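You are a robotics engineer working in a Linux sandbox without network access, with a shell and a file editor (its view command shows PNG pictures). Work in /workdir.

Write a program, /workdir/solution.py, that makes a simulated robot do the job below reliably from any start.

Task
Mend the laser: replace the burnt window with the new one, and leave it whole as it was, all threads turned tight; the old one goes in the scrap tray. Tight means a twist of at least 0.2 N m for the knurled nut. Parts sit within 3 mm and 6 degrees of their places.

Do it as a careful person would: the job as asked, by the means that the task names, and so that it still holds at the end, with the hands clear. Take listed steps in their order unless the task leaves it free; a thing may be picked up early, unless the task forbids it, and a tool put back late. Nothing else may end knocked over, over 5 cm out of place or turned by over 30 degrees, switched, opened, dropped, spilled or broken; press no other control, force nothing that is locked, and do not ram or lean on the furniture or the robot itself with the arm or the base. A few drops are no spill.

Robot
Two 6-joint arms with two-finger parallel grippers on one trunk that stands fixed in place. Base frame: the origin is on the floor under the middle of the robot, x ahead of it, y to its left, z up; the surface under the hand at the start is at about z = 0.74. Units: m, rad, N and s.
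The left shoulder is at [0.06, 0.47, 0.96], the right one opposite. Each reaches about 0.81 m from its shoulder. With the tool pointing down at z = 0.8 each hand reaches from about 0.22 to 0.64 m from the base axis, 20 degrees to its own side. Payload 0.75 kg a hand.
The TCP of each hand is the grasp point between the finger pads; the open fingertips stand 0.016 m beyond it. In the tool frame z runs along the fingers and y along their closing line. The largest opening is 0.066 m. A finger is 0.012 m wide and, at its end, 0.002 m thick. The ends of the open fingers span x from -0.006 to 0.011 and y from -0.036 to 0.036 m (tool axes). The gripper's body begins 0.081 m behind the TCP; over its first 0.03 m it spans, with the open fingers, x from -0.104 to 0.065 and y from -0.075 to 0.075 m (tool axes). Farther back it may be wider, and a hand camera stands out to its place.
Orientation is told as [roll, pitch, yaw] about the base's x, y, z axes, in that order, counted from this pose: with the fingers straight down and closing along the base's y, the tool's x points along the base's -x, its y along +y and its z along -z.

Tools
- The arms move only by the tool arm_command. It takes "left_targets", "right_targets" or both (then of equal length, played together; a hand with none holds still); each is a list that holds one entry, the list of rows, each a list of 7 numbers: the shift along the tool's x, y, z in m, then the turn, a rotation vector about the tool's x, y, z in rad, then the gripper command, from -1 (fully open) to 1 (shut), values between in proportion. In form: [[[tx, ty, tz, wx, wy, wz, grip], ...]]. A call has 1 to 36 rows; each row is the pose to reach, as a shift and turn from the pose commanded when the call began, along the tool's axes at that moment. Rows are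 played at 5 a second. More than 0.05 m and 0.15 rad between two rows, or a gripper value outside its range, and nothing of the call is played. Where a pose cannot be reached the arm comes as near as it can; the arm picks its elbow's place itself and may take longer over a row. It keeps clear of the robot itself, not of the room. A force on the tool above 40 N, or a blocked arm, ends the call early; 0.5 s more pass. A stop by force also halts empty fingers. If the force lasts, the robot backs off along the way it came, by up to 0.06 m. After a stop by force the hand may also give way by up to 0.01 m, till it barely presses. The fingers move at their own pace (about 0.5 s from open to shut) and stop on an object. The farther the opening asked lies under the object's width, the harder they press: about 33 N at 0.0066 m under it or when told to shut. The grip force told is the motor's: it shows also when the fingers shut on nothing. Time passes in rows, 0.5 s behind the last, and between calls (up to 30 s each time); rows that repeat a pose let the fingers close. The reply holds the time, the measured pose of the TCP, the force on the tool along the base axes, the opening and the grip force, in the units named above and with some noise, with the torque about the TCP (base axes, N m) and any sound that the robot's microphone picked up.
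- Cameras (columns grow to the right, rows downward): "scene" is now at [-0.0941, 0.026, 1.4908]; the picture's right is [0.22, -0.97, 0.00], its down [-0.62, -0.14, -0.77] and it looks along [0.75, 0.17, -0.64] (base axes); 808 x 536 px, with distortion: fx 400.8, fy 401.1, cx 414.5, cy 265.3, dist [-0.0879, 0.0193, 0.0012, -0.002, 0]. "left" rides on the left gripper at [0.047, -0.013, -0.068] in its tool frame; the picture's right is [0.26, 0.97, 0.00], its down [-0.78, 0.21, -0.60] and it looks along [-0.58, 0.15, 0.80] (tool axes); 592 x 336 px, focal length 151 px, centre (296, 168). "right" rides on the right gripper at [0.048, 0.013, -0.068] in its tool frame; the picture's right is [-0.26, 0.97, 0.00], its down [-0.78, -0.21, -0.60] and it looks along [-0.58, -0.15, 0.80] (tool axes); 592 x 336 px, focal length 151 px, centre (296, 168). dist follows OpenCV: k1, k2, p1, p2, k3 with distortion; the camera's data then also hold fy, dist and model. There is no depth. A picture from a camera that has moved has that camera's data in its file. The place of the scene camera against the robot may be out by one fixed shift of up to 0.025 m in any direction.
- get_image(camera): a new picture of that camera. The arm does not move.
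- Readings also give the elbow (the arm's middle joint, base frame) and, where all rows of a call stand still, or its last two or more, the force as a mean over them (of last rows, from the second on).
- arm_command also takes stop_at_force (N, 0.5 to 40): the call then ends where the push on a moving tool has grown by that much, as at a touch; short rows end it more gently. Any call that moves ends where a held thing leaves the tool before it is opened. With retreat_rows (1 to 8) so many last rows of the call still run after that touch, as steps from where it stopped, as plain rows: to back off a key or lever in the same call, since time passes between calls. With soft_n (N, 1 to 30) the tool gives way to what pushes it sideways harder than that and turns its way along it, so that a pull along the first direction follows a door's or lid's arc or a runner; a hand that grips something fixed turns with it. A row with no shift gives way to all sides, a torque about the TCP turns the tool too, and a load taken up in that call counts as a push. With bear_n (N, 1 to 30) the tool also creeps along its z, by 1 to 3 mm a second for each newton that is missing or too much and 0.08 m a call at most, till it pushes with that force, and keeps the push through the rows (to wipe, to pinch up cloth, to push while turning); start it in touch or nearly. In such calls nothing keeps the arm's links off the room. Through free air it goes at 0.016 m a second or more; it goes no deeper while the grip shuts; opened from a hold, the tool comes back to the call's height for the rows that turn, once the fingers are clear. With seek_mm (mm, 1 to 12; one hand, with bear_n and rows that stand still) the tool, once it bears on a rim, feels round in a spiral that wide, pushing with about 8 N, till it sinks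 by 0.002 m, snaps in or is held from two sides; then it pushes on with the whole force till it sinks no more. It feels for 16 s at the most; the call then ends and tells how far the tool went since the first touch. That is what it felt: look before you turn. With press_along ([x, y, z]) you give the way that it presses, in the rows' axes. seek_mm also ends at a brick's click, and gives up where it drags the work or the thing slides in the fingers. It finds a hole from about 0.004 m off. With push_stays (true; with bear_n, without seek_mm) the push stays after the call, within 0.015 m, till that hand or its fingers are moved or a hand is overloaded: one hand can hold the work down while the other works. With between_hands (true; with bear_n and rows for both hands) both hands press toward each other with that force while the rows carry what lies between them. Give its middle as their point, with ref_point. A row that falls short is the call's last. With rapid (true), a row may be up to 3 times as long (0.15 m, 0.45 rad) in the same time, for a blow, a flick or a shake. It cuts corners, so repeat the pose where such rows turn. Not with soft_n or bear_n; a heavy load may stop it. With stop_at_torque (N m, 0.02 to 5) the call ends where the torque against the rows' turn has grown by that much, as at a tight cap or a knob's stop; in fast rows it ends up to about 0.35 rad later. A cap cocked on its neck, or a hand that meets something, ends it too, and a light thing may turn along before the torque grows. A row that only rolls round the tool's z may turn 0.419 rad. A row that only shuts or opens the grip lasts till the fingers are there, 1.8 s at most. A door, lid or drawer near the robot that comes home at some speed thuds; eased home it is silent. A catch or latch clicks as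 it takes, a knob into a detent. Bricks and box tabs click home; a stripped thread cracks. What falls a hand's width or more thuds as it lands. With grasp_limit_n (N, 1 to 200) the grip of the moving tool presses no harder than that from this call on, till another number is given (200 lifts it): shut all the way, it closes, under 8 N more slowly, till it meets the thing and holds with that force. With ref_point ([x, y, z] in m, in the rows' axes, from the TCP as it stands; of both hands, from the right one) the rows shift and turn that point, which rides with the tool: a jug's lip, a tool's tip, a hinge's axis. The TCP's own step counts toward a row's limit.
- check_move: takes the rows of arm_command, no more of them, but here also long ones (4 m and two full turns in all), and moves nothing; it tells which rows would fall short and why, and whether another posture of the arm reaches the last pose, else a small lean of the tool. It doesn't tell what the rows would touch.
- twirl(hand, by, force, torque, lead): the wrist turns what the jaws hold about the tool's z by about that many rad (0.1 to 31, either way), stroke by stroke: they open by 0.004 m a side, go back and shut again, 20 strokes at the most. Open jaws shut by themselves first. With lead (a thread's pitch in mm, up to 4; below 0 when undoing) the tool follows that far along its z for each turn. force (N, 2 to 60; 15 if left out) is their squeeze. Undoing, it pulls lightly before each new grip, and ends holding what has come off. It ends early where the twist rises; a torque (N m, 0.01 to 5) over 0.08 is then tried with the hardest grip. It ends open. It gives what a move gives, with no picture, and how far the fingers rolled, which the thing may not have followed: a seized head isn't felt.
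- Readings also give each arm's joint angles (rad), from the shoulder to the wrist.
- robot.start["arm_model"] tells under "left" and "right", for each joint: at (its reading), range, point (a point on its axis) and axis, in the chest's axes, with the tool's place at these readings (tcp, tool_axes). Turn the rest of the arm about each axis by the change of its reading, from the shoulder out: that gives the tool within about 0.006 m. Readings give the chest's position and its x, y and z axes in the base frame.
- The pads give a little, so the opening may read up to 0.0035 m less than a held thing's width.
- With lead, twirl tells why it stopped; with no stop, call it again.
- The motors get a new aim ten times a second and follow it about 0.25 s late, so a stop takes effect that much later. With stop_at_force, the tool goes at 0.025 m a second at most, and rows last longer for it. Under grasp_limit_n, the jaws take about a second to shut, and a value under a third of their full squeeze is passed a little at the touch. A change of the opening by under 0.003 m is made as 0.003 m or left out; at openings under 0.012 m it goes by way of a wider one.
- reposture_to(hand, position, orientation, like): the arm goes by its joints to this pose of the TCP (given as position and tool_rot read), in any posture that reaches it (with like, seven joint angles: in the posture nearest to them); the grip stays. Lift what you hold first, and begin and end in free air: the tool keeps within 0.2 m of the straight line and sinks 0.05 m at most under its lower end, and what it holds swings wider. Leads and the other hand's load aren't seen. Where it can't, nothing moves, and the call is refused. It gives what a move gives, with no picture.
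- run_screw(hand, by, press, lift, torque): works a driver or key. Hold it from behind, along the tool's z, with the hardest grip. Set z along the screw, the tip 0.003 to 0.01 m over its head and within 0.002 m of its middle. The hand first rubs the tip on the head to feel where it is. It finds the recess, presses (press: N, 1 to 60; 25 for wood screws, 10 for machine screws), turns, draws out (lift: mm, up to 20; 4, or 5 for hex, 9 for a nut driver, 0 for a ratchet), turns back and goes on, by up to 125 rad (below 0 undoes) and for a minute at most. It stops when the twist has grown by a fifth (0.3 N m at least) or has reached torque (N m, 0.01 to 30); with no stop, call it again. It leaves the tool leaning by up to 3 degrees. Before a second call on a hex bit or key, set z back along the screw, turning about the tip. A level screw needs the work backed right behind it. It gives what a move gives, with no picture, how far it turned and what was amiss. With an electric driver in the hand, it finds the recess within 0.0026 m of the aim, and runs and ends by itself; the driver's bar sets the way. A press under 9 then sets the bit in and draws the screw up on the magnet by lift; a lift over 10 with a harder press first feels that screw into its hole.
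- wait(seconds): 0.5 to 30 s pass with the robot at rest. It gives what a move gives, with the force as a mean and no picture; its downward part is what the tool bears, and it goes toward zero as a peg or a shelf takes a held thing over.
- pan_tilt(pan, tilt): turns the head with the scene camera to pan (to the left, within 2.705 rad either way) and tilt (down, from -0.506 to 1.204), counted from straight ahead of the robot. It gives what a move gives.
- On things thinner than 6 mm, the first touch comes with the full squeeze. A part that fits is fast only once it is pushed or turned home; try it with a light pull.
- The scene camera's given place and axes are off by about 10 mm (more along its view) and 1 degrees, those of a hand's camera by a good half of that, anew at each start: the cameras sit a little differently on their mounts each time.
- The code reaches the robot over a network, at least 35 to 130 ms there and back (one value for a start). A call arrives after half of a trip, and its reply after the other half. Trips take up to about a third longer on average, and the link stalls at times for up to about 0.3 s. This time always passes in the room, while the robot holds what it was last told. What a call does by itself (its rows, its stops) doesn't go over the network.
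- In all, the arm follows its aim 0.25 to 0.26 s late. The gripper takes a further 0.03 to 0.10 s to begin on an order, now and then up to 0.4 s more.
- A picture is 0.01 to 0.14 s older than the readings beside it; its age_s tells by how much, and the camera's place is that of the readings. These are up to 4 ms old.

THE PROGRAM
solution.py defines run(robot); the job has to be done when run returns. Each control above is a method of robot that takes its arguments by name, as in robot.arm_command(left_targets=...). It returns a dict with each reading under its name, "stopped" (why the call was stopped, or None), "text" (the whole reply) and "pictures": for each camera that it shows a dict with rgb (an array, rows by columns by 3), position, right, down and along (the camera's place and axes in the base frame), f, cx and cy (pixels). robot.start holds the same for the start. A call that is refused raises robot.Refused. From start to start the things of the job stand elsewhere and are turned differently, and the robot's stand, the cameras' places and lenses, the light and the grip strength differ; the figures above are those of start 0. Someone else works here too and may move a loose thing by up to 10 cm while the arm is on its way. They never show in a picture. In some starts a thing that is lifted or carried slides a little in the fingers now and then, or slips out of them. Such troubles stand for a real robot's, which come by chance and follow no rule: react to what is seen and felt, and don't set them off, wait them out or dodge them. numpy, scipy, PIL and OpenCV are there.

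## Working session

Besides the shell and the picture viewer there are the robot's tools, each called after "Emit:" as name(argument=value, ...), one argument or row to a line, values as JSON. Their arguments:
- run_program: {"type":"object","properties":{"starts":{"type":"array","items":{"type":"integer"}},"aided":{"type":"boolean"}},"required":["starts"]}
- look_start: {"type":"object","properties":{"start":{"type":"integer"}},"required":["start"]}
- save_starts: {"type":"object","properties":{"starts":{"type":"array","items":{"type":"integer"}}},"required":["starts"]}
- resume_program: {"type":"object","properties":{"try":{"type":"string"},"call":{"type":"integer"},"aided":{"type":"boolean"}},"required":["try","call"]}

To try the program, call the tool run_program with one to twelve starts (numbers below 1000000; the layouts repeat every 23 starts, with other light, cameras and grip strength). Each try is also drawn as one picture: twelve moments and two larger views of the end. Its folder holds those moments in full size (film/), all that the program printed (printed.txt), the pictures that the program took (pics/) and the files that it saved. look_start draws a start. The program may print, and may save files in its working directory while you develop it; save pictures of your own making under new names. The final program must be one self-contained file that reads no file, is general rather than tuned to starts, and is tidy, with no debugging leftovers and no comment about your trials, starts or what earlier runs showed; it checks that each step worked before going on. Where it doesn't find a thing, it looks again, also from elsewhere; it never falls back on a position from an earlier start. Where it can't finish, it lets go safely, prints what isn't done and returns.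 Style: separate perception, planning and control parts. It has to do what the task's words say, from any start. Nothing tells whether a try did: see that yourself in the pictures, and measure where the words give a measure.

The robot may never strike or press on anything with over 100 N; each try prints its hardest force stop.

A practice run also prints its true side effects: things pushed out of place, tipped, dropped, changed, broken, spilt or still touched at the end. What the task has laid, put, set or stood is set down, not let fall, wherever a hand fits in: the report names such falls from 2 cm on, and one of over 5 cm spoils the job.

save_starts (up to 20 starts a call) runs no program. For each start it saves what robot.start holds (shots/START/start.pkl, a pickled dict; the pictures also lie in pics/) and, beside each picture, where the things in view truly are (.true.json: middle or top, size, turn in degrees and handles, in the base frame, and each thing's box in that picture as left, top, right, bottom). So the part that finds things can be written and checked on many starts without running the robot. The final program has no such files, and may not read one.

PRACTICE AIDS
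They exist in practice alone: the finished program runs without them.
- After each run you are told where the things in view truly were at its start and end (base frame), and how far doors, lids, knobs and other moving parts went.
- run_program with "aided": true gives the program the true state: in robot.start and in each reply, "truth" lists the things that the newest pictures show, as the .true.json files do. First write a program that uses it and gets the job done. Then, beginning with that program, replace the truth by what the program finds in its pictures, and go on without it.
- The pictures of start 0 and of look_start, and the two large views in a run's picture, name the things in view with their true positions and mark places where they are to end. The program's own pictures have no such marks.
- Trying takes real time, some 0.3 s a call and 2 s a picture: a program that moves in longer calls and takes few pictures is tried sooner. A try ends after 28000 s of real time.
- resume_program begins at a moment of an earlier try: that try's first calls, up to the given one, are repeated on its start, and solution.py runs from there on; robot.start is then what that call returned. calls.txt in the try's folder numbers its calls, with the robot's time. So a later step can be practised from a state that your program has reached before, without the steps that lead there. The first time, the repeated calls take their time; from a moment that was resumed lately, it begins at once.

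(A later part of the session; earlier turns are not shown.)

```bash
cd /workdir; cat dev/src/h_job.py
```

```text
# ======================================================================
# The job
# ======================================================================

class Job:
    """Takes the steps in their order, and takes one again when it has not worked out."""

    TRIES = 8

    def __init__(self, robot):
        self.robot, self.bench, self.scout = robot, Bench(), Scout(robot)
        self.hands = [Hand(robot, side, self.bench) for side in ("left", "right")]
        bench = self.bench
        self.steps = [
            ("lay the new window ready", self.lay_ready, bench.new),
            *((f"take off the {part.name}", self.take_off, part) for part in (*bench.nuts, bench.nozzle, bench.block)),
            ("put the burnt window into the scrap tray", self.scrap, bench.burnt),
            *((f"put on the {part.name}", self.put_on, part) for part in (bench.new, bench.block, bench.nozzle)),
            *((f"screw the {nut.name} tight", self.screw_on, nut) for nut in bench.nuts),
            ("leave the burnt window in the scrap tray", self.check_scrap, bench.burnt)]

    def run(self):
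        try:
            self.prepare()
            while self.steps:
                self.persist(*self.steps[0])
                self.steps.pop(0)
            print("The laser is mended, and the burnt window lies in the scrap tray.")
        except Exception as trouble:  # Whatever it is, the hands still have to let go safely.
            print(f"Stopped: {trouble}. Not done: " + "; ".join(step[0] for step in self.steps) + ".")
        for hand in self.hands:
            self.clear_away(hand)

    # ---- knowing where things are

    def prepare(self):
        bench = self.bench
        for hand in self.hands:
            hand.arm.anchor()
            hand.rest()
        bench.place_laser(self.scout.find_laser(bench.laser_things(), bench.nozzle.seat))
        first = self.fitter(bench.nozzle)
        for hand in sorted(self.hands, key=lambda hand: hand is first):
            hand.calibrate()
            self.alone(hand).get_bearings()
        shift = pose((*-first.arm.offset[:2], 0))
        bench.place_laser(shift @ bench.laser)
        self.scout.error = shift @ self.scout.error
        for hand in self.hands:
            hand.arm.believe(shift @ hand.arm.tool)
        for part in (bench.tray, bench.new):
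            self.search(part)

    def survey(self):
        for hand in self.hands:
            hand.rest()
        view = self.scout.view()
        self.bench.bare = Overview(view).bare_table()
        return view

    def hand_views(self, part, P, heights):
        """Views of a place from the empty hands, the nearer one first."""
        for hand in self.nearest_first(P):
            for T in () if hand.load else self.bench.hovers(hand.arm, part, P, heights):
                yield self.alone(hand).look_from(T)

    def views(self, part, last):
        """The hands' views of the last known place of a part, and of those hidden from the scene camera."""
        x, y = self.bench.laser[:2, 3]
        places = [last[:2, 3], (0.26, 0.15), (0.26, -0.15),
                  (x + 0.07, y - 0.12), (x + 0.07, y + 0.13), (0.4, 0.42), (0.4, -0.42)]
        for P in sorted((pose((*place, TABLE_Z)) for place in places), key=lambda P: apart(P, last)):
            yield from itertools.islice(self.hand_views(part, P, (0.2, 0.26)), 1)

    def inspect(self, part, guess):
        """How surely a part lies near a guess, in whatever way, and its pose. A nut has to show in two views."""
        bench, views, fits, best = self.bench, [], [], (0.0, None)
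        for view in itertools.islice(self.hand_views(part, guess, (0.1, 0.15, 0.22)), 3):
            view.screens += bench.things(part)
            views.append(view)
            found = fit_fallen(view, part, guess, bench.laser, bench.flats(part))
            fits += [(score, bench.supported(T)) for score, T in found if not bench.is_taken(part, T)]
            best = max(((agreement(views, T) if part.kind is NUT else score, T) for score, T in fits),
                       key=lambda fit: fit[0], default=best)
            if best[0] > 0.74 and len(views) > (part.kind is NUT):
                break
        return best

    def search(self, part, last=None):
        """Finds out where a part lies; one that was lost over the laser may lie on top of that."""
        bench, inspected = self.bench, []
        heights = (0, bench.stack, STUD_TOP) if last is not None and apart(last, bench.laser) < 0.12 else (0,)
        last, scene, best = bench.laser if last is None else last, self.survey(), (0.5, None)
        for view in itertools.chain([scene], self.views(part, last)):
            earlier = part.without if view is scene else None
            for guess, trust in suspects(view, earlier, part, bench.things(part, bench.tray), heights, last):
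                in_the_air = guess[2, 3] > TABLE_Z and apart(guess, bench.laser) > 0.075
                known = trust < 1 and any(np.linalg.norm(gap(guess, other)[0]) < 0.02 for other in inspected)
                if in_the_air or known or unchanged(scene, part.without, part, guess, 0.1 if view is scene else 0.7):
                    continue
                score, seen = self.inspect(part, guess) if trust < 1 else (0.0, guess)
                failures = sum(apart(guess, tool) < 0.04 for tool in part.tried)
                best = max(best, (score + trust - 0.03 * failures, seen), key=lambda fit: fit[0])
                inspected.append(guess)
                if best[0] > 0.72:
                    break
            if best[0] > 0.6:
                break
        if best[1] is None:
            raise Trouble(f"the {part.name} is nowhere to be seen")
        part.pose = best[1]

    # ---- who does what

    def nearest_first(self, P):
        return sorted(self.hands, key=lambda hand: hand.arm.chain.radius(P) - 0.02 * hand.sign)

    def fitter(self, part):
        """The hand that is nearest to a part's seat."""
        return self.nearest_first(self.bench.seat(part))[0]

    def alone(self, hand):
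        for other in self.hands:
            if other is not hand:
                other.rest()
        return hand

    def holder(self, part):
        return next((hand for hand in self.hands if hand.load is part), None)

    def laser_grip(self, part, P):
        """A grip on a part at P with which its fitter can also put it on the studs."""
        return next(self.bench.grips(self.fitter(part).arm, part, P, self.bench.suits_laser), None)

    def any_grip(self, part, P, suits=lambda part, grip: True):
        """A hand that can get at a part at P, and its grip: the nearer one, unless the other turns a nut farther."""
        choices = [(hand, grip) for hand in self.nearest_first(P)
                   for grip in itertools.islice(self.bench.grips(hand.arm, part, P, suits), 1)]
        return min(choices, key=lambda choice: round(least_tilt(part.kind, choice[1])), default=None)

    def ways_out(self, part):
        """Ways to get a part out of a tight place: a hand, its move and the plan for that."""
        bench = self.bench
        for hand in self.nearest_first(part.pose):
            if part.kind is NUT:
                attitude = resting(NUT, turn_of(part.pose[:3, :3]))
                for grip in itertools.islice(bench.pinches(hand.arm, part), 1):
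                    yield from ((hand, Hand.shunt, grip, spot) for spot in self.parking(hand, part, grip, attitude))
            elif on_edge(part.pose):
                yield from ((hand, Hand.topple, *plan) for plan in bench.topples(hand.arm, part))
            else:
                for press, shift in bench.drags(hand.arm, part):
                    if self.any_grip(part, shifted(part.pose, 0.7 * shift)):
                        yield hand, Hand.drag, press, shift

    def draw_out(self, part):
        """Moves a nut, pushes a plate over or draws it aside, so that a hand can get at it; False if none can."""
        for hand, move, *plan in self.ways_out(part):
            move(self.alone(hand), part, *plan)
            self.search(part, part.pose)
            return True
        return False

    def make_room(self, part):
        """Puts a neighbour of a part elsewhere; False if there is none that can be moved."""
        for other in self.bench.beside(part):
            if self.any_grip(other, other.pose) or next(self.ways_out(other), None):
                self.persist(f"move the {other.name} out of the way", self.move, other)
                return True
        return False

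    def get_hold(self, part):
        """The hand that holds a part, after picking it up if need be."""
        for _ in range(6):
            if self.holder(part):
                return self.holder(part)
            choice, remedies = self.any_grip(part, part.pose), [self.draw_out, self.make_room]
            if part.kind is not NUT and on_edge(part.pose):
                remedies.reverse()  # It needs room to fall.
            if choice:
                self.alone(choice[0]).pick(part, choice[1])
            elif not any(remedy(part) for remedy in remedies):
                raise Trouble(f"no hand can get at the {part.name}")
        raise Trouble(f"no hand gets a hold of the {part.name}")

    def reserved(self):
        """The spots that the heavy plates will need when they come off."""
        bench, taken = self.bench, []
        for plate in (plate for plate in (bench.nozzle, bench.block) if plate.seated):
            fitter = self.fitter(plate)
            spots = bench.spots(fitter.arm, plate, plate_grip(plate.kind, fitter.sign), taken)
            taken = taken + [(plate.half, spot) for spot in itertools.islice(spots, 1)]
        return taken

    def leads_on(self, part, P):
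        """Whether its fitter can take a part from P, or the next grip there turns a fallen nut a stage farther."""
        def turns(_, grip):
            return least_tilt(NUT, grip) < tilt_of(P) - 0.9
        if upright(P):
            return self.laser_grip(part, P) is not None
        return self.any_grip(part, P, turns) is not None and turns(part, self.any_grip(part, P)[1])

    def parking(self, hand, part, grip, attitude):
        """Spots where a hand can put a part down in an attitude, and from which the job can go on."""
        for reserved in (self.reserved(), []):
            for spot in self.bench.spots(hand.arm, part, grip, reserved, self.fitter(part) is not hand, attitude):
                if self.leads_on(part, settled(spot)):
                    yield spot

    def park(self, hand):
        """Sets a hand's load down on the table, as upright as it can."""
        part, grip = hand.load, hand.laying_grip
        for attitude in ways_down(part.kind, grip):
            for spot in self.parking(hand, part, grip, attitude):
                return hand.lay(spot)
        raise Trouble(f"there is no room for the {part.name}")

    def move(self, part):
        """Takes a loose part to a spot with room around it."""
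        self.park(self.get_hold(part))
        if not upright(part.pose):
            self.search(part, part.pose)

    def is_ready(self, part):
        return self.bench.on_table(part) and self.laser_grip(part, part.pose) is not None

    def make_ready(self, part):
        """Moves a loose part by way of the table until its fitter can take it."""
        for _ in range(5):
            if not self.holder(part) and self.is_ready(part):
                return
            self.move(part)
        raise Trouble(f"the {part.name} lies awkwardly")

    def fetch(self, part):
        """Gets a loose part into the hand that fits it."""
        fitter = self.fitter(part)
        for _ in range(4):
            if fitter.load is not part or not self.bench.suits_laser(part, inverse(fitter.hold)):
                self.make_ready(part)
                self.alone(fitter).pick(part, self.laser_grip(part, part.pose))
            if fitter.load is part:
                part.without = self.scout.view()
                return fitter
        raise Trouble(f"the fingers have no room at the {part.name}")

    # ---- the steps

    def lay_ready(self, part):
        """Moves a part within reach of its fitter, unless the whole laser is still in the way."""
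        if self.holder(part) or self.any_grip(part, part.pose):
            self.make_ready(part)
        self.survey()

    def take_off(self, part):
        if part.seated:
            part.without, hand = self.scout.view(), self.alone(self.fitter(part))
            hand.unscrew(part) if part.kind is NUT else hand.lift_off(part)
        self.make_ready(part)

    def scrap(self, part):
        """Lays a part in the tray. One that has fallen into it is laid down anew, if the fingers fit in."""
        if part.seated:
            part.fell = False
            self.alone(self.fitter(part)).lift_off(part)
        outside = self.holder(part) or not self.bench.in_tray(part)
        if outside or part.fell and len(part.tried) < 3 and self.any_grip(part, part.pose):
            self.get_hold(part).lay_in_tray()

    def put_on(self, part):
        if not part.seated:
            self.fetch(part).put_on()

    def screw_on(self, nut):
        if not nut.seated:
            self.fetch(nut).start_nut()
        twist = self.alone(self.fitter(nut)).tighten(nut)
        print(f"The {nut.name} is tight at {twist:.2f} N m.")

    def check_scrap(self, part):
        if not self.holder(part):
            self.search(self.bench.tray)
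            self.search(part, part.pose)
        self.scrap(part)

    # ---- when a step has not worked out

    def persist(self, name, step, part):
        for attempt in range(self.TRIES):
            try:
                if attempt:
                    self.recover(part)
                return step(part)
            except (Trouble, self.robot.Refused) as trouble:
                if attempt == self.TRIES - 1:
                    raise
                print(f"Could not yet {name}: {trouble}.")

    def recover(self, part):
        """Gets the hands into free air and finds out where the part is now."""
        bench, hand = self.bench, self.holder(part)
        if hand and hand.holds():
            if apart(hand.arm.tool @ hand.hold, bench.seat(part)) < 0.01 and part.kind is not NUT:
                hand.slide_off()
            part.seated, part.pose = False, None
            if apart(hand.arm.tool, bench.laser) > 0.1:
                self.search(bench.tray)
            return
        last, part.fell = (hand.arm.tool, True) if hand else (part.pose, part.fell)
        for hand in self.hands:
            hand.let_go()
            hand.rise()
        if last is None or apart(last, bench.laser) < 0.1:
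            part.seated = self.alone(self.fitter(part)).sees_seated(part)
        if part.seated:
            part.pose = bench.seat(part)
        else:
            part.pose = last
            self.search(bench.tray)
            self.search(part, last)
            scene = self.survey()
            for other in bench.loose(part, bench.tray):
                if apart(other.pose, part.pose) < 0.2 and not unchanged(scene, part.without, other, other.pose):
                    with suppress(Trouble):
                        self.search(other, other.pose)

    def clear_away(self, hand):
        """Sets down whatever is still held, and takes the hand away."""
        for move in (lambda: hand.holds() and self.park(hand), hand.let_go, hand.rest):
            try:
                move()
            except Exception as trouble:
                print(f"While clearing away: {trouble}.")


def run(robot):
    Job(robot).run()
```

```bash
cd /workdir; sed -n 1,400p dev/src/g_hand.py
```

```text
# ======================================================================
# Control: what a hand does with the parts
# ======================================================================

class Hand:
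    """An arm with its camera.

    load is the part in its fingers and hold that part's pose in the tool frame.
    error_at_studs is how the readings were off when the empty hand last came down on a plate of the laser.
    """

    HEADROOM = 28 * MM
    STROKE = 3.1
    STROKE_OPENING = 38 * MM
    TIGHT, TIGHT_ENOUGH = 0.43, 0.3

    def __init__(self, robot, side, bench):
        self.arm, self.bench = Arm(robot, side), bench
        self.eye, self.sign = Eye(robot, self.arm), self.arm.chain.sign
        self.load, self.hold = None, np.eye(4)
        self.error_at_studs = self.arm.twist, self.arm.offset

    # ---- getting about

    def _go(self, goal, pace=0.01, **limits):
        self.arm.glide(goal, pace)
        return self.arm.settle(goal, **limits)

    def _aloft(self, T):
        """The pose, raised so that the hand and its load clear everything on the table."""
        low = lowest(self.load.kind, T @ self.hold) if self.load else T[2, 3] - FINGERTIP[2] - 8 * MM
        return shifted(T, UP * max(self.bench.top + self.HEADROOM - low, 0))

    def rise(self):
        start = shifted(self.arm.aimed, UP * (self.arm.tool[2, 3] - self.arm.aimed[2, 3]))
        way = self._aloft(start)[2, 3] - start[2, 3]
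        if way > 0.045:
            self.arm.glide(shifted(start, UP * 0.025), 0.008)
        if way > 0.008:
            self.arm.glide(shifted(start, UP * way), 0.02)

    def travel(self, goal):
        """Goes up, over and down to a pose."""
        if apart(self.arm.tool, goal) > 0.02 or np.linalg.norm(gap(self.arm.tool, goal)[1]) > 0.3:
            self.rise()
            self.arm.glide(self._aloft(goal))
        if abs(self.arm.aimed[2, 3] - goal[2, 3]) > MM or apart(self.arm.aimed, goal) > MM:
            self.arm.glide(goal, 0.02)

    def rest(self):
        """Goes aside, out of the other arm's way and of the scene camera's sight."""
        place = (0.29, self.sign * 0.42, 1.05)
        goal = pose(place, self.arm.aimed[:3, :3]) if self.load else hand_pose(place, 0)
        if apart(self.arm.tool, goal) > 0.03:
            self.travel(goal)

    # ---- looking

    def calibrate(self):
        self.arm.open_to(FULL_OPENING)
        for x, y, yaw in ((0.32, 0.25, 0), (0.33, 0.38, 0), (0.3, 0.2, 0.8), (0.3, 0.3, -0.8)):
            self.travel(hand_pose((x, self.sign * y, TABLE_Z + 0.12), self.sign * yaw, (0, 0.25, 0)))
            if self.eye.calibrate():
                return
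        raise Trouble("a hand's camera does not show its fingers")

    def lookout(self, T, swing=0.0):
        """A pose from which the camera has a free sight of the place of T."""
        away = (T[:3, 3] - self.arm.chain.shoulder)[:2]
        place = self.arm.chain.shoulder[:2] + unit(away) * np.clip(np.linalg.norm(away), 0.3, 0.59)
        return hand_pose((*place, TABLE_Z + 0.215), np.arctan2(away[1], away[0]) + self.sign * np.pi / 2 + swing)

    def get_bearings(self):
        """Learns how the readings differ from the real pose, from two sightings of the laser that agree."""
        arm, nozzle, beliefs = self.arm, self.bench.nozzle, []
        for swing in (0, 0.6, -0.6, 1.1, -1.1, 0.3):
            self.travel(self.lookout(self.bench.laser, self.sign * swing))
            view = self.eye.view()
            for seen in Overview(view).search(NOZZLE, nozzle.seat[2, 3], 1):
                if apart(seen, nozzle.pose) < 0.07:
                    shift = pose(nozzle.pose[:3, 3] - seen[:3, 3])
                    arm.believe(shift @ arm.tool)
                    view.correct(shift)
            if self.eye.sight(view, self.bench.laser_things(), 0.05, 0.009, tries=10):
                belief = pose(arm.offset, arm.twist)
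                misses = (gap(belief, other) for other in beliefs)
                if any(np.linalg.norm(shift) < 6 * MM and np.linalg.norm(spin) < 2 * DEG for shift, spin in misses):
                    return
                beliefs.append(belief)
        raise Trouble("a hand's camera does not find the laser")

    def look_from(self, T):
        """The view from a pose, set right by the laser where that is near."""
        self.arm.open_to(FULL_OPENING)
        self.travel(T)
        return self._sight(0.01, 6 * MM, needed=False) if apart(T, self.bench.laser) < 0.2 else self.eye.view()

    def _check_hold(self):
        """Measures how the load sits in the fingers; returns the view that shows it."""
        kind, tool, view = self.load.kind, self.arm.tool, self.eye.view()
        if abs(self.arm.opening - kind.width) > 4 * MM:
            raise Slipped("it is not in the fingers")
        doubt = np.array([0.012, 0.002, 0.001, 0.5 * MM, 2 * MM, 3 * MM] if kind is NUT else
                         [0.06, 0.015, 0.015, MM, 3 * MM, 3 * MM])
        for widening, least in ((1, 0.55), (3, 0.55), (1, 0.42)):
            seen = fit_thing(view, kind.shape, tool @ self.hold, doubt * widening, 4 * widening, least)
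            if seen is not None:
                self.hold = inverse(tool) @ seen
                view.screens += swollen([(kind.shape, seen)], 1.5 * MM)
                return view
        raise Trouble("it does not show between the fingers")

    def _view(self):
        return self._check_hold() if self.load else self.eye.view()

    def _sight(self, angle=0.012, distance=2.5 * MM, without=None, needed=True):
        """Corrects the hand's pose by the laser, and measures the hold on its load."""
        # Seen from above, the seams between the plates crowd together and would mislead the fit.
        view, buried = self._view(), self.bench.buried()
        view.screens += [(plate.kind.shape, plate.pose) for plate in buried]
        things = self.bench.laser_things(self.load, without, *buried)
        # What a held plate leaves in sight tells little about the height.
        height = 0.5 * MM if self.load and self.load.kind is not NUT else None
        if not self.eye.sight(view, things, angle, distance, 3, height) and needed:
            if not self.eye.sight(view, things, 2 * angle, 2 * distance, 6, height):
                raise Trouble("the laser does not show under the hand")
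        return view

    def _find(self, part, distance, angle):
        """Measures the pose of a part near where it was last seen."""
        view = self._view()
        view.screens += self.bench.laser_things(part)
        if not follow(view, part, distance, angle):
            raise Trouble(f"the {part.name} is not where it was")
        part.pose = self.bench.supported(part.pose)
        return view

    def sees_seated(self, part):
        """Whether a part sits in its place on the laser, or a nut at least on its stud."""
        seat = self.bench.seat(part)
        raised, doubt, leeway = np.array((3, 4, 7) if part.kind is NUT else (0, 1.5, 3.5)) * MM
        guess = shifted(seat, UP * raised)
        self.travel(self._aloft(self._over(part)))
        view = self.eye.view()
        view.screens += [(part.kind.shape, guess)]
        self.eye.sight(view, self.bench.laser_things(part), 0.012, 3 * MM)
        view.screens.pop()
        seen = fit_thing(view, part.kind.shape, guess, [0.02, 0.02, 0.005, MM, MM, doubt])
        return (seen is not None and Overview(view).shows(part.kind, seen) and apart(seen, seat) < 4 * MM
                and abs(seen[2, 3] - guess[2, 3]) < leeway and tilt_of(seen) < 5 * DEG)

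    def _over(self, part):
        """The tool's pose on a part in its seat."""
        if part.kind is NUT:
            return stroke_pose(self.arm, self.bench.seat(part)[:3, 3], -1)
        return self.bench.seat(part) @ plate_grip(part.kind, self.sign)

    # ---- gripping and letting go

    def _grip(self, part, goal, opening):
        """Shuts the fingers on a part, at the right height and on nothing else."""
        arm = self.arm
        for highest in np.array([2.3, 3 if part.seated else 4, 3 if part.seated else 5]) * MM:
            self._go(goal, 0.005, height=MM)
            if -2 * MM < arm.tool[2, 3] - goal[2, 3] < highest and apart(arm.tool, goal) < 4 * MM:
                arm.open_to(0)
                if abs(arm.opening - part.kind.width) < 2.5 * MM and -2.3 * MM < arm.tool[2, 3] - goal[2, 3] < highest:
                    self.load, self.hold = part, squared(inverse(arm.tool) @ part.pose)
                    arm.bear(part.kind.mass)
                    return
                width = arm.opening
                arm.open_to(opening)
                if width < part.kind.width / 3 and not part.seated:
                    break
                goal = shifted(goal, UP * 1.5 * MM * (width > part.kind.width + 2.5 * MM))
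            arm.glide(backed(goal, 0.012), 0.005)
        raise Trouble(f"the fingers do not get a hold of the {part.name}")

    def let_go(self, opening=FULL_OPENING):
        self.load = None
        self.arm.open_to(opening)
        self.arm.bear(0)

    def holds(self):
        return self.load is not None and abs(self.arm.opening - self.load.kind.width) < 4 * MM

    @property
    def laying_grip(self):
        return eased(self.load.kind, inverse(self.hold))

    def _touch_down(self, goal):
        """Sinks past a pose until the load is stopped; tells how far over it that is."""
        arm, hanging = self.arm, self.arm.force[2]
        with suppress(Blocked):
            for depth in np.arange(3, 16, 3) * MM:
                arm.glide(shifted(goal, -UP * depth), 0.003, BLOCKED)
                short = arm.tool[2, 3] - goal[2, 3] + depth
                if short > (3.5 if depth > 4 * MM else 7) * MM or short > 2.5 * MM and arm.force[2] > hanging + 17:
                    break
        return arm.tool[2, 3] - goal[2, 3]

    # ---- on the table

    def _close_in(self, part, grip, opening):
        """Brings the hand to just short of its pose on a loose part; tells whether it has room to go on.

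        On the way it measures that part and whatever lies close to the fingers.
        """
        arm, bench, expected = self.arm, self.bench, part.pose
        part.tried.append(part.pose @ grip)
        arm.open_to(opening)
        self.travel(backed(part.pose @ grip, 0.08))
        if clearance([(BODY_BULK, bench.laser)], approach(part.pose @ grip, opening)) < bench.CLOSE:
            self._sight(0.004, 6 * MM, needed=False)
        view = self._find(part, 10 * MM, 0.08)
        view.screens += [(part.kind.shape, part.pose)]
        for other in bench.neighbours(part, approach(part.pose @ grip, opening)):
            follow(view, other, 8 * MM, 0.04)
        T, moved = part.pose @ grip, apart(part.pose, expected) > 0.015
        if clearance(bench.solids(part), approach(T, opening)) < 0:
            return False
        if moved and not bench.hand_fits(arm, part, T, opening, 0):
            return False
        self._go(backed(T, 0.03), near=3 * MM, height=4 * MM)
        self._find(part, 3 * MM, 0.02)
        return True

    def pick(self, part, grip):
        """Picks up a loose part, unless a close look shows that the grip will not do."""
        opening = self.bench.opening(self.arm, part, part.pose, grip)
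        if not self._close_in(part, grip, opening):
            return
        self._grip(part, part.pose @ grip, opening)
        if part.kind is not NUT and apart(part.pose, self.bench.laser) < 0.01:
            return self.slide_off()
        self.arm.glide(shifted(self.arm.tool, UP * 0.02), 0.005)
        self._check_hold()
        # The robot's platform overhangs the table.
        under = PLATFORM_X + 0.012 - carry(self.arm.tool @ self.hold, part.underside)[:, 0].min()
        if under > 0:
            self.arm.glide(shifted(self.arm.aimed, (under, 0, 0)), 0.005)
        part.pose, part.tried, part.fell = None, [], False

    def topple(self, part, behind, shift):
        """Pushes over a plate that stands on its edge."""
        arm, grip = self.arm, inverse(part.pose) @ behind
        if self._close_in(part, grip, Bench.PRESS_OPENING):
            behind = part.pose @ grip
            self._go(behind, 0.006, near=3 * MM, height=2.5 * MM)
            part.pose = level_pose((*(part.pose[:3, 3] + shift / 2)[:2], TABLE_Z), yaw_of(part.pose))
            arm.glide(shifted(behind, shift), 0.005, BLOCKED)
            arm.glide(backed(shifted(behind, shift), 0.04), 0.008)

    def drag(self, part, press, shift):
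        """Draws a plate along the table with the fingertips on its top."""
        arm, grip = self.arm, inverse(part.pose) @ press
        if not self._close_in(part, grip, Bench.PRESS_OPENING):
            return
        self._go(shifted(part.pose @ grip, UP * 5 * MM), 0.005, near=2 * MM, height=2.5 * MM)
        self._touch_down(part.pose @ grip)
        pressing = shifted(part.pose @ grip, UP * (arm.tool[2, 3] - (part.pose @ grip)[2, 3] - 8 * MM))
        part.pose = shifted(part.pose, shift)
        arm.glide(shifted(pressing, shift), 0.005, BLOCKED)
        arm.glide(backed(part.pose @ grip, 0.03), 0.008)

    def shunt(self, nut, grip, spot):
        """Pinches a nut as it lies, and moves it to a spot where there is more room."""
        arm, goal = self.arm, spot @ grip
        if not self._close_in(nut, grip, Bench.PINCH_OPENING):
            return
        self._go(nut.pose @ grip, 0.005, height=2 * MM)
        arm.open_to(0)
        if arm.opening < NUT.width / 3:
            raise Trouble(f"the fingers miss the {nut.name}")
        self.travel(shifted(goal, UP * 0.02))
        self._go(shifted(goal, UP * 2 * MM), 0.005, near=4 * MM, height=2 * MM)
        nut.pose = spot
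        arm.open_to(Bench.PINCH_OPENING)
        arm.glide(backed(goal, 0.04), 0.008)

    def lay(self, spot):
        """Sets the load down at a pose and lets go; sees that it stays there if it stands upright."""
        part, arm = self.load, self.arm
        goal = spot @ self.laying_grip
        self.travel(shifted(goal, UP * (0.03 + lowest(part.kind, spot) - lowest(part.kind, goal @ self.hold))))
        self._check_hold()
        self.hold, goal = inverse(self.laying_grip), spot @ self.laying_grip
        self._go(shifted(goal, UP * 0.01), near=3 * MM, height=4 * MM)
        if self._touch_down(goal) > 8 * MM:
            raise Trouble(f"something lies under the {part.name}")
        part.pose = settled(pose((*(arm.tool @ self.hold)[:2, 3], spot[2, 3]), spot[:3, :3]))
        self.let_go(part.kind.width + Bench.ROOMY[0])
        arm.glide(backed(goal, 0.045), 0.008)
        if upright(part.pose):
            self._find(part, 7 * MM, 0.04)

    def lay_in_tray(self):
        tray, grip = self.bench.tray, self.laying_grip

        def spot():
            middle = level_pose((*tray.pose[:2, 3], TABLE_Z + TRAY_FLOOR), yaw_of(tray.pose))
            for P in sorted((middle, middle @ HALF_TURN), key=lambda P: self.arm.chain.stretch(P @ grip)):
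                if self.arm.reaches(P @ grip, stretch=0.6):
                    return P
            raise Trouble("the scrap tray is out of reach")
        for aside in (0.005, 0.025, -0.03):
            self.travel(shifted(spot() @ grip, (aside, 0, 0.055)))
            if follow(self._view(), tray, 8 * MM, 0.05):
                return self.lay(spot())
        raise Trouble("the scrap tray is not where it was")

    # ---- plates on the studs

    def _plate_at(self, height):
        """The tool's pose that holds a plate over the studs, with its underside at a height."""
        seat = self.bench.seat_for(self.load, inverse(self.hold), self.arm)
        return shifted(seat, UP * (height - self.load.seat[2, 3])) @ inverse(self.hold)

    def _load_height(self):
        return (self.arm.tool @ self.hold)[2, 3] - TABLE_Z

    def _draw_up(self, height):
        """Draws the held plate straight up the studs to at least a height; returns the view that shows it there."""
        aim = self._load_height()
        for _ in range(12):
            aim = min(aim + 0.01, self._load_height() + 0.016)
            self.arm.glide(self._plate_at(aim), 0.003, GUIDED)
            if self._load_height() >= height:
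                view = self._check_hold()
                if self._load_height() >= height:
                    return view
        raise Trouble(f"the {self.load.name} sticks on the studs")

    def _let_down(self):
        """Lowers the held plate along the studs into its seat, and lets go."""
        part, arm = self.load, self.arm
        for height in np.arange(self._load_height() - 8 * MM, part.seat[2, 3] + 2 * MM, -8 * MM):
            arm.glide(self._plate_at(height), 0.003, GUIDED)
            if arm.tool[2, 3] > self._plate_at(height)[2, 3] + 9 * MM:
                raise Trouble(f"the {part.name} sticks on the studs")
        self._check_hold()
        goal = self._plate_at(part.seat[2, 3])
        if self._touch_down(goal) > 4 * MM:
            raise Trouble(f"the {part.name} does not go down to its seat")
        part.seated, part.pose = True, goal @ self.hold
        self.let_go()
        arm.glide(shifted(goal, UP * 0.025), 0.008)

    def _catches_block(self):
        """Whether the fingertips reach under the thin nozzle, or the block is seen to rise with it."""
        view = self._draw_up(self.load.seat[2, 3] + 8 * MM)
        view.screens.pop()
        too_deep = carry(inverse(self.hold), FINGER[:2])[:, 2].min() < 0.4 * MM
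        return too_deep or Overview(view).shows_fitting(self.arm.tool @ self.hold)

    def lift_off(self, part):
        """Takes a plate off the studs, gripping it higher after each time that the grip was too deep."""
        arm, goal = self.arm, shifted(self._over(part), UP * MM * len(part.tried))
        arm.open_to(FULL_OPENING)
        self.travel(self._aloft(goal))
        self._sight(0.025, 5 * MM)
        self._go(shifted(goal, UP * 0.022), near=2 * MM, height=3 * MM)
        if not Overview(self._sight()).shows(part.kind, part.pose):
            part.without = None
            raise Trouble(f"the {part.name} is not on the laser")
        self.error_at_studs = arm.twist, arm.offset
        self._grip(part, goal, FULL_OPENING)
        self._check_hold()
        if part.kind is NOZZLE and self._catches_block():
            part.tried.append(goal)
            self._let_down()
            raise Trouble("the fingers catch the air jet block as well")
        self.slide_off()

    def slide_off(self):
        """Draws the held plate clear of the studs."""
        part, clear = self.load, STUD_TOP + 8 * MM
        if self._load_height() < clear:
            self._draw_up(clear)
        part.seated, part.pose, part.tried = False, None, []

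    def _line_up_plate(self):
        """Brings a plate over the studs. The laser is sighted from beside it, where the plate does not hide it."""
        goal_at, aside = self._plate_at, np.array([-0.035, 0, 0])
        self.arm.twist, self.arm.offset = self.error_at_studs
        self.travel(self._aloft(shifted(goal_at(STUD_TOP + 0.03), aside)))
        self._check_hold()
        if not 0 < lean_of(inverse(self.hold)) < 0.6:
            raise Trouble("it has swung round between the fingers")
        self._go(shifted(goal_at(STUD_TOP + 0.02), aside), near=3 * MM, height=4 * MM)
        self._sight(0.012, 2.5 * MM)
        self._go(shifted(goal_at(STUD_TOP + 0.012), aside / 2), 0.005, near=2 * MM, height=3 * MM)
        self._sight(0.008, 1.5 * MM, needed=False)
        self._go(goal_at(STUD_TOP + 0.008), 0.005, near=1.2 * MM, height=2.5 * MM)
        self._sight(0.003, MM, needed=False)

    def _landings(self, goal_at):
        """Yields the aims for setting the load on the studs' tips: their middle, then round that.

        Before each one the load hangs just over the tips. Where it has come
```

```bash
cd /workdir; cat dev/src/f_arm.py; cat dev/rl.py
```

```text
# ======================================================================
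# Control: one arm
# ======================================================================

# How fast each joint's lead is learnt: in free air, on the studs, against a stop.
FREE = np.array([0.5, 0.7, 0.35, 0.4, 0.35, 0.4])
GUIDED = np.array([0.0, 0.7, 0.3, 0.0, 0.0, 0.0])
BLOCKED = np.zeros(6)


def grip_for(opening):
    return float(np.clip(1 - 2 * opening / FULL_OPENING, -1, 1))


class Arm:
    """Moves a hand to true poses in spite of soft, sticking joints.

    The motors' readings differ from the real pose by twist and offset, which
    sightings keep up to date. A joint is ordered past its aim by the sag it has
    shown and, when it has to move, by its play as well. The shoulder can only
    move in jumps, so it stays put while the other joints do the fine work.
    """

    STAY, EASY_ELBOW = 0.011, 1.15
    SAG_PER_KG = np.array([0, -0.03, -0.015, 0, 0, 0])
    PLAY = np.array([0.0015, 0.022, 0.003, 0.003, 0.003, 0.006])
    SMALLEST = np.array([0.0006, 0.003, 0.002, 0.002, 0.002, 0.003])

    def __init__(self, robot, side):
        self.robot, self.side, self.chain = robot, side, Chain(robot.start, side)
        self.twist, self.offset = np.eye(3), np.zeros(3)
        self.grip, self.mass = -1.0, 0.0
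        self.sag, self.play = np.array([0, -0.022, 0, 0, 0, 0]), self.PLAY.copy()
        self._note(robot.start)
        self.order, self.aim = self.angles, self.angles

    def _note(self, reply):
        def value(name):
            return np.array(reply[f"{self.side}_{name}"], float)
        self.reading = pose(value("position"), Rotation.from_euler("xyz", value("tool_rot")).as_matrix() @ TOOL_DOWN)
        self.angles = self.chain.solve(self.reading, value("joint angles")[Chain.JOINTS])
        self.opening, self.force = float(value("width")), value("wrist_force")
        self.torque = value("wrist_torque")

    def anchor(self):
        """Makes the commanded pose a known one."""
        self._note(self.robot.reposture_to(
            hand=self.side, position=self.reading[:3, 3].tolist(),
            orientation=Rotation.from_matrix(self.reading[:3, :3] @ TOOL_DOWN).as_euler("xyz").tolist(),
            like=np.insert(self.order, 2, 0.0).tolist()))

    # ---- read and real poses

    @property
    def tool(self):
        return self.as_true(self.reading)

    @property
    def aimed(self):
        return self.as_true(self.chain.tool(self.aim)[0])

    @property
    def twisting(self):
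        """The clockwise torque that the hand puts on what it holds."""
        return -float(self.torque @ self.reading[:3, 2])

    def as_true(self, T):
        return pose(T[:3, 3] + self.offset, self.twist @ T[:3, :3])

    def as_read(self, T):
        return pose(T[:3, 3] - self.offset, self.twist.T @ T[:3, :3])

    def believe(self, tool):
        """Takes tool as the true pose at the present readings."""
        self.twist = tool[:3, :3] @ self.reading[:3, :3].T
        self.offset = tool[:3, 3] - self.reading[:3, 3]

    def reaches(self, T, **limits):
        return self.chain.reaches(self.as_read(T), **limits)

    # ---- joint orders

    def _play(self, orders, grips, **options):
        """Sends joint orders as rows of allowed length; tells whether all were played."""
        rows, last = [], self.order
        for order, grip in zip(orders, grips):
            order = np.clip(order, self.chain.range[:, 0] + 0.005, self.chain.range[:, 1] - 0.005)
            shift, spin = gap(self.chain.tool(last)[0], self.chain.tool(order)[0])
            only_roll = not (order - last)[:ROLL].any()
            count = 1 + int(max(np.linalg.norm(shift) / 0.045, np.linalg.norm(spin) / (0.41 if only_roll else 0.145),
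                                abs(order - last)[SHOULDER] / 0.07, abs(order - last)[ELBOW] / 0.1))
            rows += [(last + (order - last) * (i + 1) / count, grip) for i in range(count)]
            last = order
        while rows:
            count = next((i for i, row in enumerate(rows[:36]) if i and abs(row[0] - self.order).sum() > 4.5), 36)
            batch, rows = rows[:count], rows[count:]
            back = inverse(self.chain.tool(self.order)[0])
            steps = [(back @ self.chain.tool(order)[0], grip) for order, grip in batch]
            targets = [[float(v) for v in (*T[:3, 3], *turn_of(T[:3, :3]), grip)] for T, grip in steps]
            reply = self.robot.arm_command(**{f"{self.side}_targets": [targets]}, **options)
            self._note(reply)
            self.order, self.grip = batch[-1]
            if reply["stopped"] or "out of reach" in reply["text"]:
                self.order = self.aim = self.angles
                if "left the tool" in (reply["stopped"] or ""):
                    raise Slipped("it slipped out of the fingers")
                if "stop_at_torque" not in options or "torque" not in (reply["stopped"] or ""):
                    raise Blocked(f"the {self.side} arm did not get through")
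                return False
        return True

    def _follow(self, poses, learn, stay):
        aims = [self.aim]
        for T in poses:
            aims.append(self.chain.solve(self.chain.within_reach(T), aims[-1]))
        aims, before = np.array(aims[1:]), self.angles
        sinking = aims[:, SHOULDER] - before[SHOULDER]
        if sinking.max() < stay and -sinking.min() < (0.06 if self._strained() else stay):
            aims = np.array([self.chain.with_shoulder(aim, before[SHOULDER]) for aim in aims])
        orders, reached, ways = [], before, np.zeros(6)
        for aim in aims:
            moves = abs(aim - reached) > self.SMALLEST
            ways, reached = np.where(moves, np.sign(aim - reached), ways), np.where(moves, aim, reached)
            orders.append(aim + self.sag + ways * self.play)
        slack = (orders[0] - aims[0] + before - self.order)[SHOULDER]
        if abs(slack) > 0.015:
            orders.insert(0, self.order + slack * np.eye(6)[SHOULDER])
        if ways[SHOULDER]:
            orders += [orders[-1], orders[-1], orders[-1] - ways * self.play * np.eye(6)[SHOULDER]]
        self._play(orders, [self.grip] * len(orders))
        self.aim = aims[-1]
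        trail = learn * np.clip(self.aim - self.angles, -0.02, 0.02)
        trail[SHOULDER] *= abs(ways[SHOULDER])
        self.sag = np.clip(self.sag + trail * (1 - 0.25 * abs(ways)), -0.08, 0.05)
        self.play = np.clip(self.play + 0.25 * trail * ways, 0.7 * self.PLAY, 1.4 * self.PLAY)

    def _strained(self):
        """Whether the load is too far out for the shoulder to raise it."""
        return self.mass > 0.35 and self.chain.radius(self.reading) > 0.57

    def _draw_in(self, goal):
        """Shortens a long reach by one joint at a time.

        If the shoulder rises while the nearly straight elbow bends, their
        friction reads as a force that stops the arm. A heavy load is first swung
        inward by the wrist, unless it is only to go a short way.
        """
        aim = self.chain.solve(self.chain.within_reach(goal), self.aim)
        bend = min(aim[ELBOW], self.EASY_ELBOW) - self.aim[ELBOW]
        rise = self.angles[SHOULDER] - aim[SHOULDER]
        if self._strained():
            if rise < 0.06 or apart(self.reading, goal) < 0.025:
                return
            self._follow(self.chain.tuck(self.chain.tool(self.aim)[0], 0.5), BLOCKED, 0.06)
        count = 1 + int(bend / 0.2)
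        for part in [bend / count] * count if bend > 0.05 and rise > 2 * self.STAY else ():
            spare = min(0.15 * part, max(self.aim[ELBOW] - 0.45, 0))
            self._follow(self.chain.arc(self.aim, -0.52 * part, -spare), FREE, 0)
            self._follow(self.chain.arc(self.aim, 0, part + spare), BLOCKED, 3 * self.STAY)

    # ---- moves

    def glide(self, goal, pace=0.03, learn=FREE, stay=STAY):
        """Goes straight to a true pose; the shoulder stays if it would turn by less than stay."""
        if learn is FREE:
            self._draw_in(self.as_read(goal))
        start = self.chain.tool(self.aim)[0]
        self._follow(self.chain.path(start, self.as_read(goal), pace), learn, stay)

    def settle(self, goal, near=1.0 * MM, height=1.5 * MM, level=1.4 * DEG, rounds=8):
        """Repeats the aim until the readings show the hand there."""
        goal = self.as_true(self.chain.within_reach(self.as_read(goal)))
        for left in range(rounds, -1, -1):
            shift, spin = gap(self.tool, goal)
            if np.linalg.norm(shift[:2]) < near and abs(shift[2]) < height and np.linalg.norm(spin) < level:
                return True
            if left:
                self.glide(goal, pace=0.01)
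        return False

    def bear(self, mass):
        """Allows for a load of that mass from now on."""
        self.sag = self.sag + (mass - self.mass) * self.SAG_PER_KG
        self.mass = mass

    def open_to(self, opening):
        """Moves the fingers. A stop by force halts them and eases the arm, so they get a second order."""
        try:
            self._play([self.order] * 2, [grip_for(opening)] * 2)
        except Blocked:
            self._play([self.order] * 2, [grip_for(opening)] * 2)

    def spin(self, by, step=0.4, **options):
        """Rolls the hand about its own axis, clockwise as seen from behind."""
        count = int(abs(by) / step) + 1
        change = -self.chain.sign * by * np.eye(6)[ROLL]
        self.aim = self.aim + change
        orders = [self.order + change * (i + 1) / count for i in range(count)]
        return self._play(orders, [self.grip] * len(orders), **options)


"""offline replay helpers: exec with the current model"""
import glob, pickle, zlib, base64, json, os
from PIL import Image, ImageDraw
src = ''.join(open(f).read() for f in sorted(glob.glob('/workdir/dev/src/*.py')))
exec(src)
np.set_printoptions(precision=2, suppress=True, linewidth=200)
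def load(run):
    P = pickle.load(open(f'/workdir/runs/{run}/pics.pkl', 'rb'))
    files = [f for f in sorted(glob.glob(f'/workdir/runs/{run}/pics/*.png'), key=lambda f: int(os.path.basename(f).split('_')[0])) if not os.path.basename(f).startswith('000')]
    files = files[len(files)-len(P):] if len(files) > len(P) else files
    for p, f in zip(P, files): p['file'] = f
    return P
def pic(p):
    return dict(p['pic'], rgb=np.array(Image.open(p['file']).convert('RGB')))
def state(run, n):
    fs = sorted(glob.glob(f'/workdir/runs/{run}/state*.py'), key=lambda f: int(f.split('_')[-1][:-3]))
    f = [f for f in fs if int(f.split('_')[-1][:-3]) >= n] or fs[-1:]
    d = {}; exec(open(f[0]).read(), d)
    return pickle.loads(zlib.decompress(base64.b64decode(d['STATE'])))
def reading(p):
    s = p['cam']
    return pose(p['read'][s+'_position'], Rotation.from_euler('xyz', p['read'][s+'_tool_rot']).as_matrix() @ TOOL_DOWN)
def draw(view, things, out=None, crop=None, scale=4, more=()):
    im = Image.fromarray(view.rgb); im = im.resize((im.width*scale, im.height*scale), Image.BICUBIC); d = ImageDraw.Draw(im)
    for th, col in [(things, (0, 255, 0))] + [(m, (255, 0, 0)) for m in more]:
        for x, y in (view.project(view.marks(th)[0]) + 0.5) * scale: d.ellipse((x-1, y-1, x+1, y+1), fill=col)
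    if crop == 'auto':
        at = view.project(view.marks(things)[0]); c = (at.min(0)+at.max(0))/2; h = max((at.max(0)-at.min(0)).max()/2+12, 40)
        crop = (*(c-h), *(c+h)); im = im.crop([int(v*scale) for v in crop]).resize((400, 400), Image.BICUBIC)
    elif crop: im = im.crop([v*scale for v in crop])
    if out: im.save(out)
    return im
def sheet(ims, out, cols=4):
    w = max(i.width for i in ims); h = max(i.height for i in ims)
    W = Image.new('RGB', (w*cols, h*((len(ims)+cols-1)//cols)))
    for k, i in enumerate(ims): W.paste(i, (w*(k % cols), h*(k//cols)))
    W.save(out)
def unraw(things):
    out = []
    for sh, T in things:
        if isinstance(sh, str): sh = getattr(globals()[sh], 'shape', globals()[sh])
        else:
            hs = []
            for c, pl in sh:
                h = Hull.__new__(Hull); h.corners, h.planes = c, pl; hs.append(h)
            sh = hs
        out.append((sh, T))
    return out
def fits(run):
    P = {p['n']: p for p in load(run)}
    F = pickle.load(open(f'/workdir/runs/{run}/fits.pkl', 'rb'))
    for f in F: f['p'] = P[max(n for n in P if n <= f['n'])]; f['name'] = f['things'][0][0]
    return F
def fview(f): return View(pic(f['p']), f['camera'], unraw(f['screens']))
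def fthings(f, motion=None): return [(s, (f['motion'] if motion is None else motion) @ T) for s, T in unraw(f['things'])]
def refit(f): return Fit(fview(f), unraw(f['things']), f['pivot'], f['doubt'], f['tries'])
def show(fs, out='/tmp/a.png', cols=4):
    ims = []
    for f in fs:
        im = draw(fview(f), fthings(f), crop='auto'); ImageDraw.Draw(im).text((3, 3), f"{f['n']} {f['name']} {f['score']:.2f}", fill=(255, 255, 0)); ims.append(im)
    sheet(ims, out, cols)
```

```bash
cd /workdir; ls runs/073_start495/pics | grep png | awk -F_ '$1>=340 && $1<=400' | tr '\n' ' '; echo; ls runs/073_start495; cat runs/073_start495/printed.txt; ls runs/073_start495/pics | grep scene.png | tr '\n' ' '; cat dev/src/b_model.py
```

```text
343_left.png 345_left.png 348_left.png 352_left.png 354_left.png 365_scene.png 366_scene.png 367_scene.png 368_scene.png 372_left.png 375_left.png 379_left.png 385_left.png 394_left.png 400_left.png 
calls.txt
film
film.png
pics
printed.txt
solution.py
Could not yet take off the nozzle: it slipped out of the fingers.
Could not yet put the burnt window into the scrap tray: it slipped out of the fingers.
Could not yet put the burnt window into the scrap tray: the scrap tray is not where it was.
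Could not yet put the burnt window into the scrap tray: it slipped out of the fingers.
Could not yet put the burnt window into the scrap tray: no hand can get at the burnt window.
Could not yet put the burnt window into the scrap tray: no hand can get at the burnt window.
Could not yet put the burnt window into the scrap tray: no hand can get at the burnt window.
Could not yet put the burnt window into the scrap tray: no hand can get at the burnt window.
Stopped: no hand can get at the burnt window. Not done: put the burnt window into the scrap tray; put on the new window; put on the air jet block; put on the nozzle; screw the left nut tight; screw the right nut tight; leave the burnt window in the scrap tray.
000_scene.png 008_scene.png 063_scene.png 064_scene.png 106_scene.png 107_scene.png 205_scene.png 336_scene.png 365_scene.png 366_scene.png 367_scene.png 368_scene.png 468_scene.png 469_scene.png 470_scene.png 473_scene.png 474_scene.png 475_scene.png 478_scene.png 479_scene.png 480_scene.png 483_scene.png 484_scene.png 485_scene.png 488_scene.png 489_scene.png 490_scene.png # ======================================================================
# What the things look like. Each has its origin in the middle of its
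# underside, z up and y along its length.
# ======================================================================

TABLE_Z, PLATFORM_X = 0.74, 0.168
STUD_Y, STUD_TOP = 48 * MM, 126 * MM
THREAD_START = 121 * MM
BODY_TOP, LASER_TOP = 80 * MM, 147 * MM
PLATE_X, PLATE_Y = 22 * MM, 60 * MM
NUT_NECK, NUT_HEIGHT, NUT_RADIUS = 13 * MM, 25.6 * MM, 12.7 * MM
BASE_HALF, BASE_TOP = (49.2 * MM, 84.2 * MM), 9.6 * MM
TRAY_FLOOR = 4 * MM
FITTING_Y, FITTING_Z = 68.5 * MM, -7.4 * MM


def plate_shape(thickness, *extras):
    holes = [ring_marks((0, y, thickness), 4 * MM, 10) for y in (-STUD_Y, STUD_Y)]
    return [Box(PLATE_X, PLATE_Y, 0, thickness), Drawing(*holes), *extras]


def body_shape():
    label = np.array([(-25.5, -43.4, 43.4), (-25.5, 43.4, 43.4), (-25.5, 43.4, 69.8), (-25.5, -43.4, 69.8)]) * MM
    shape = [Box(*BASE_HALF, 0, BASE_TOP, (24, 36, 0)),
             Box(25.4 * MM, 60.3 * MM, BASE_TOP, BODY_TOP, (12, 26, 12)),
             Box(35.3 * MM, 44.4 * MM, BASE_TOP, 35.6 * MM, (14, 14, 3)),
             Drawing(*[line_marks(label[i - 1], label[i], (5, 20)[i % 2]) for i in range(4)])]
    shape += [Cone((x * 38.2 * MM, y * 75 * MM), BASE_TOP, 14.8 * MM, 4.2 * MM, counts=(8, 8, 1))
              for x in (-1, 1) for y in (-1, 1)]
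    for y in (-STUD_Y, STUD_Y):
        shape += [Cone((0, y), BODY_TOP, STUD_TOP - 1.5 * MM, 3 * MM, counts=(6, 6, 10)),
                  Cone((0, y), STUD_TOP - 1.5 * MM, STUD_TOP, 3 * MM, 1.8 * MM, counts=(6, 6, 1))]
    return shape


PLATFORM = ([Hull(grid((-0.3, PLATFORM_X), (-0.6, 0.6), (0.5, 0.86)), 0)], np.eye(4))
BODY = body_shape()
STUD_END = [Cone((0, 0), 0, 9.5 * MM, 3 * MM, counts=(10, 10, 8)),
            Cone((0, 0), 9.5 * MM, 11 * MM, 3 * MM, 1.8 * MM, counts=(1, 14, 1))]
BODY_BULK = BODY[:3] + [Hull(grid((-4 * MM, 4 * MM), (y - 4 * MM, y + 4 * MM), (BODY_TOP, STUD_TOP)), 0)
                        for y in (-STUD_Y, STUD_Y)]


# How well colours match; they come as redness, blueness and brightness against the table.
def red(colours):
    return ramp(colours[..., 0] + colours[..., 1], 0.4, 0.7) * ramp(colours[..., 0], 0.3, 0.5)


def copper(colours):
    return ramp(colours[..., 0], 0.1, 0.25) * ramp(colours[..., 1], -0.03, -0.15)


def brass(colours):
    return ramp(colours[..., 0], 0.38, 0.28) * ramp(colours[..., 1], -0.35, -0.55)


def blue(colours):
    return ramp(colours[..., 1] - colours[..., 0], 0.45, 0.8)


def glassy(colours):
    return ramp(colours[..., 0], -0.15, -0.22)


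def grey(colours):
    steel = ramp(colours[..., 1] - colours[..., 0], 0.08, 0.17) * ramp(colours[..., 2], -1.4, -0.9)
    return steel * (1 - blue(colours)) * (1 - glassy(colours))


def bare(colours):
    return (abs(colours[..., 0]) < 0.09) & (abs(colours[..., 1]) < 0.09)


# bulk: hulls that enclose it; half: half the outline; level: the height at which its colour is looked
# for; width: what the fingers read on it; tips: how far over its underside the fingertips hold it.
Kind = namedtuple("Kind", "shape bulk colour half height level mass width tips")
NUT = Kind([Cone((0, 0), 0, NUT_NECK, 6.7 * MM, counts=(20, 1, 4)),
            Cone((0, 0), NUT_NECK, 24.9 * MM, NUT_RADIUS, counts=(24, 40, 4)),
            Cone((0, 0), 24.9 * MM, NUT_HEIGHT, NUT_RADIUS, 12 * MM, counts=(1, 40, 1))],
           [Box(NUT_RADIUS, NUT_RADIUS, 0, NUT_HEIGHT)],
           grey, (NUT_RADIUS, NUT_RADIUS), NUT_HEIGHT, 19 * MM, 0.05, 24.3 * MM, 12 * MM)
# The marks of a nut spread evenly, and its bore, to tell which way up it lies.
FALLEN_NUT = [Cone((0, 0), 0, NUT_NECK, 6.7 * MM, counts=(16, 10, 6)), Cone((0, 0), NUT_NECK, 25.3 * MM, NUT_RADIUS),
              Drawing(ring_marks((0, 0, 0), 2.8 * MM, 10))]
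NOZZLE = Kind(plate_shape(7.2 * MM, Cone((0, 0), 7.2 * MM, 35.2 * MM, 16 * MM, 6.7 * MM)),
              [Box(PLATE_X, PLATE_Y, 0, 7.2 * MM), Box(16 * MM, 16 * MM, 0, 35.2 * MM)],
              copper, (PLATE_X, PLATE_Y), 35.2 * MM, 5 * MM, 0.5, 43.5 * MM, 2.5 * MM)
BLOCK = Kind(plate_shape(14.8 * MM, Drawing(ring_marks((0, 0, 14.8 * MM), 13 * MM, 16))),
             [Box(PLATE_X, PLATE_Y + 11 * MM, 0, 14.8 * MM)],
             grey, (PLATE_X, PLATE_Y), 14.8 * MM, 8 * MM, 0.25, 43.5 * MM, 4.5 * MM)
WINDOW = Kind(plate_shape(13 * MM, Drawing(ring_marks((0, 0, 13 * MM), 14.5 * MM, 16))),
              [Box(PLATE_X, PLATE_Y, 0, 13 * MM)],
              blue, (PLATE_X, PLATE_Y), 13 * MM, 7 * MM, 0.2, 43.5 * MM, 5 * MM)
TRAY = Kind([Box(57 * MM, 87 * MM, 0, 30 * MM, (20, 30, 0))],
            [Hull(grid(xs, ys, (0, 30)) * MM, 0) for side in (-1, 1)
             for xs, ys in (((50 * side, 57 * side), (-87, 87)), ((-57, 57), (80 * side, 87 * side)))],
            red, (57 * MM, 87 * MM), 30 * MM, 15 * MM, 0, 0, 0)
# The tilt at which a nut rests on the rims of its neck and its head.
PROPPED = 1.13
NUT_CORNERS = np.vstack([ring_marks((0, 0, z), radius, 24)[0] for z, radius in
                         ((0, 6.7 * MM), (NUT_NECK, NUT_RADIUS), (NUT_HEIGHT, NUT_RADIUS))])


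def thickness(kind):
    return kind.shape[0].corners[:, 2].max()


def lowest(kind, T):
    """The height of the lowest point of a part."""
    return carry(T, kind.shape[0].corners if kind is not NUT else NUT_CORNERS)[:, 2].min()


def upright(T):
    return T[2, 2] > 0.9


def on_edge(T):
    return abs(T[2, 0]) > 0.8


def resting(kind, spin):
    """The pose of a part that is turned by spin and rests on z = 0, its middle over the origin."""
    T = pose(axes=turn(spin))
    return shifted(T, (*-kind.level * T[:2, 2], -lowest(kind, T)))


# A finger in the tool frame, y counted outward from its pad: the two corners
# of its end, then points on its far edge and on its back.
FINGER = np.array([(8.3, 0.5, 16.5), (-1.3, 0.1, 15.3), (-25.6, 6.7, -51.8), (18.7, 25.8, -37.9)]) * MM
FINGER_BLADE = np.vstack([FINGER, np.array([(18.7, 2, -37.9), (-25.6, 30, -51.8)]) * MM])
FINGER_ROOT = np.array([(x, y, z) for y in (3, 31) for x, z in
                        ((16, -30), (25, -36), (25, -50), (5, -85), (-30, -85), (-27, -52))]) * MM
FINGERTIP = np.array([3.5, 0, 16]) * MM
# The near face of the gripper's body: its rail, the bracket that crosses it, and the camera.
LENS = np.array([47, 0, -68]) * MM
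PALM = np.vstack([grid(np.linspace(-28, 28, 7), np.linspace(-75, 75, 19), [-81]) * MM,
                  grid(np.linspace(-104, 65, 22), np.linspace(-28, 28, 7), [-81]) * MM,
                  grid((-10, 10), (-25, 0, 25), [0]) * MM + LENS])


def finger_shape(opening):
    return [Hull((part + (0, opening / 2, 0)) * (1, side, 1), 1.2 * MM)
            for part in (FINGER_BLADE, FINGER_ROOT) for side in (-1, 1)]


@lru_cache(maxsize=None)
def finger_points(opening):
    """Points spread over both fingers."""
    pairs = np.array([pair for part in (FINGER_BLADE, FINGER_ROOT) for pair in itertools.combinations(part, 2)])
    points = np.vstack([pairs[:, 0] + share * (pairs[:, 1] - pairs[:, 0]) for share in np.linspace(0, 1, 6)])
    return np.vstack([(points + (0, opening / 2, 0)) * (1, side, 1) for side in (-1, 1)])


def finger_marks(opening):
    """Marks on the fingers' outline; the tangents run with the dark side on one hand."""
    edges = []
    for side in (-1, 1):
        corner = (FINGER + (0, opening / 2, 0)) * (1, side, 1)
        for i, j, count, begin, end in ((0, 1, 5, 0.2, 0.8), (1, 2, 24, 0.04, 0.9), (3, 0, 16, 0.3, 0.95)):
            run = corner[j] - corner[i]
            points, tangents = line_marks(corner[i] + begin * run, corner[i] + end * run, count)
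            edges.append((points, tangents * side))
    return [np.vstack(part) for part in zip(*edges)]
```

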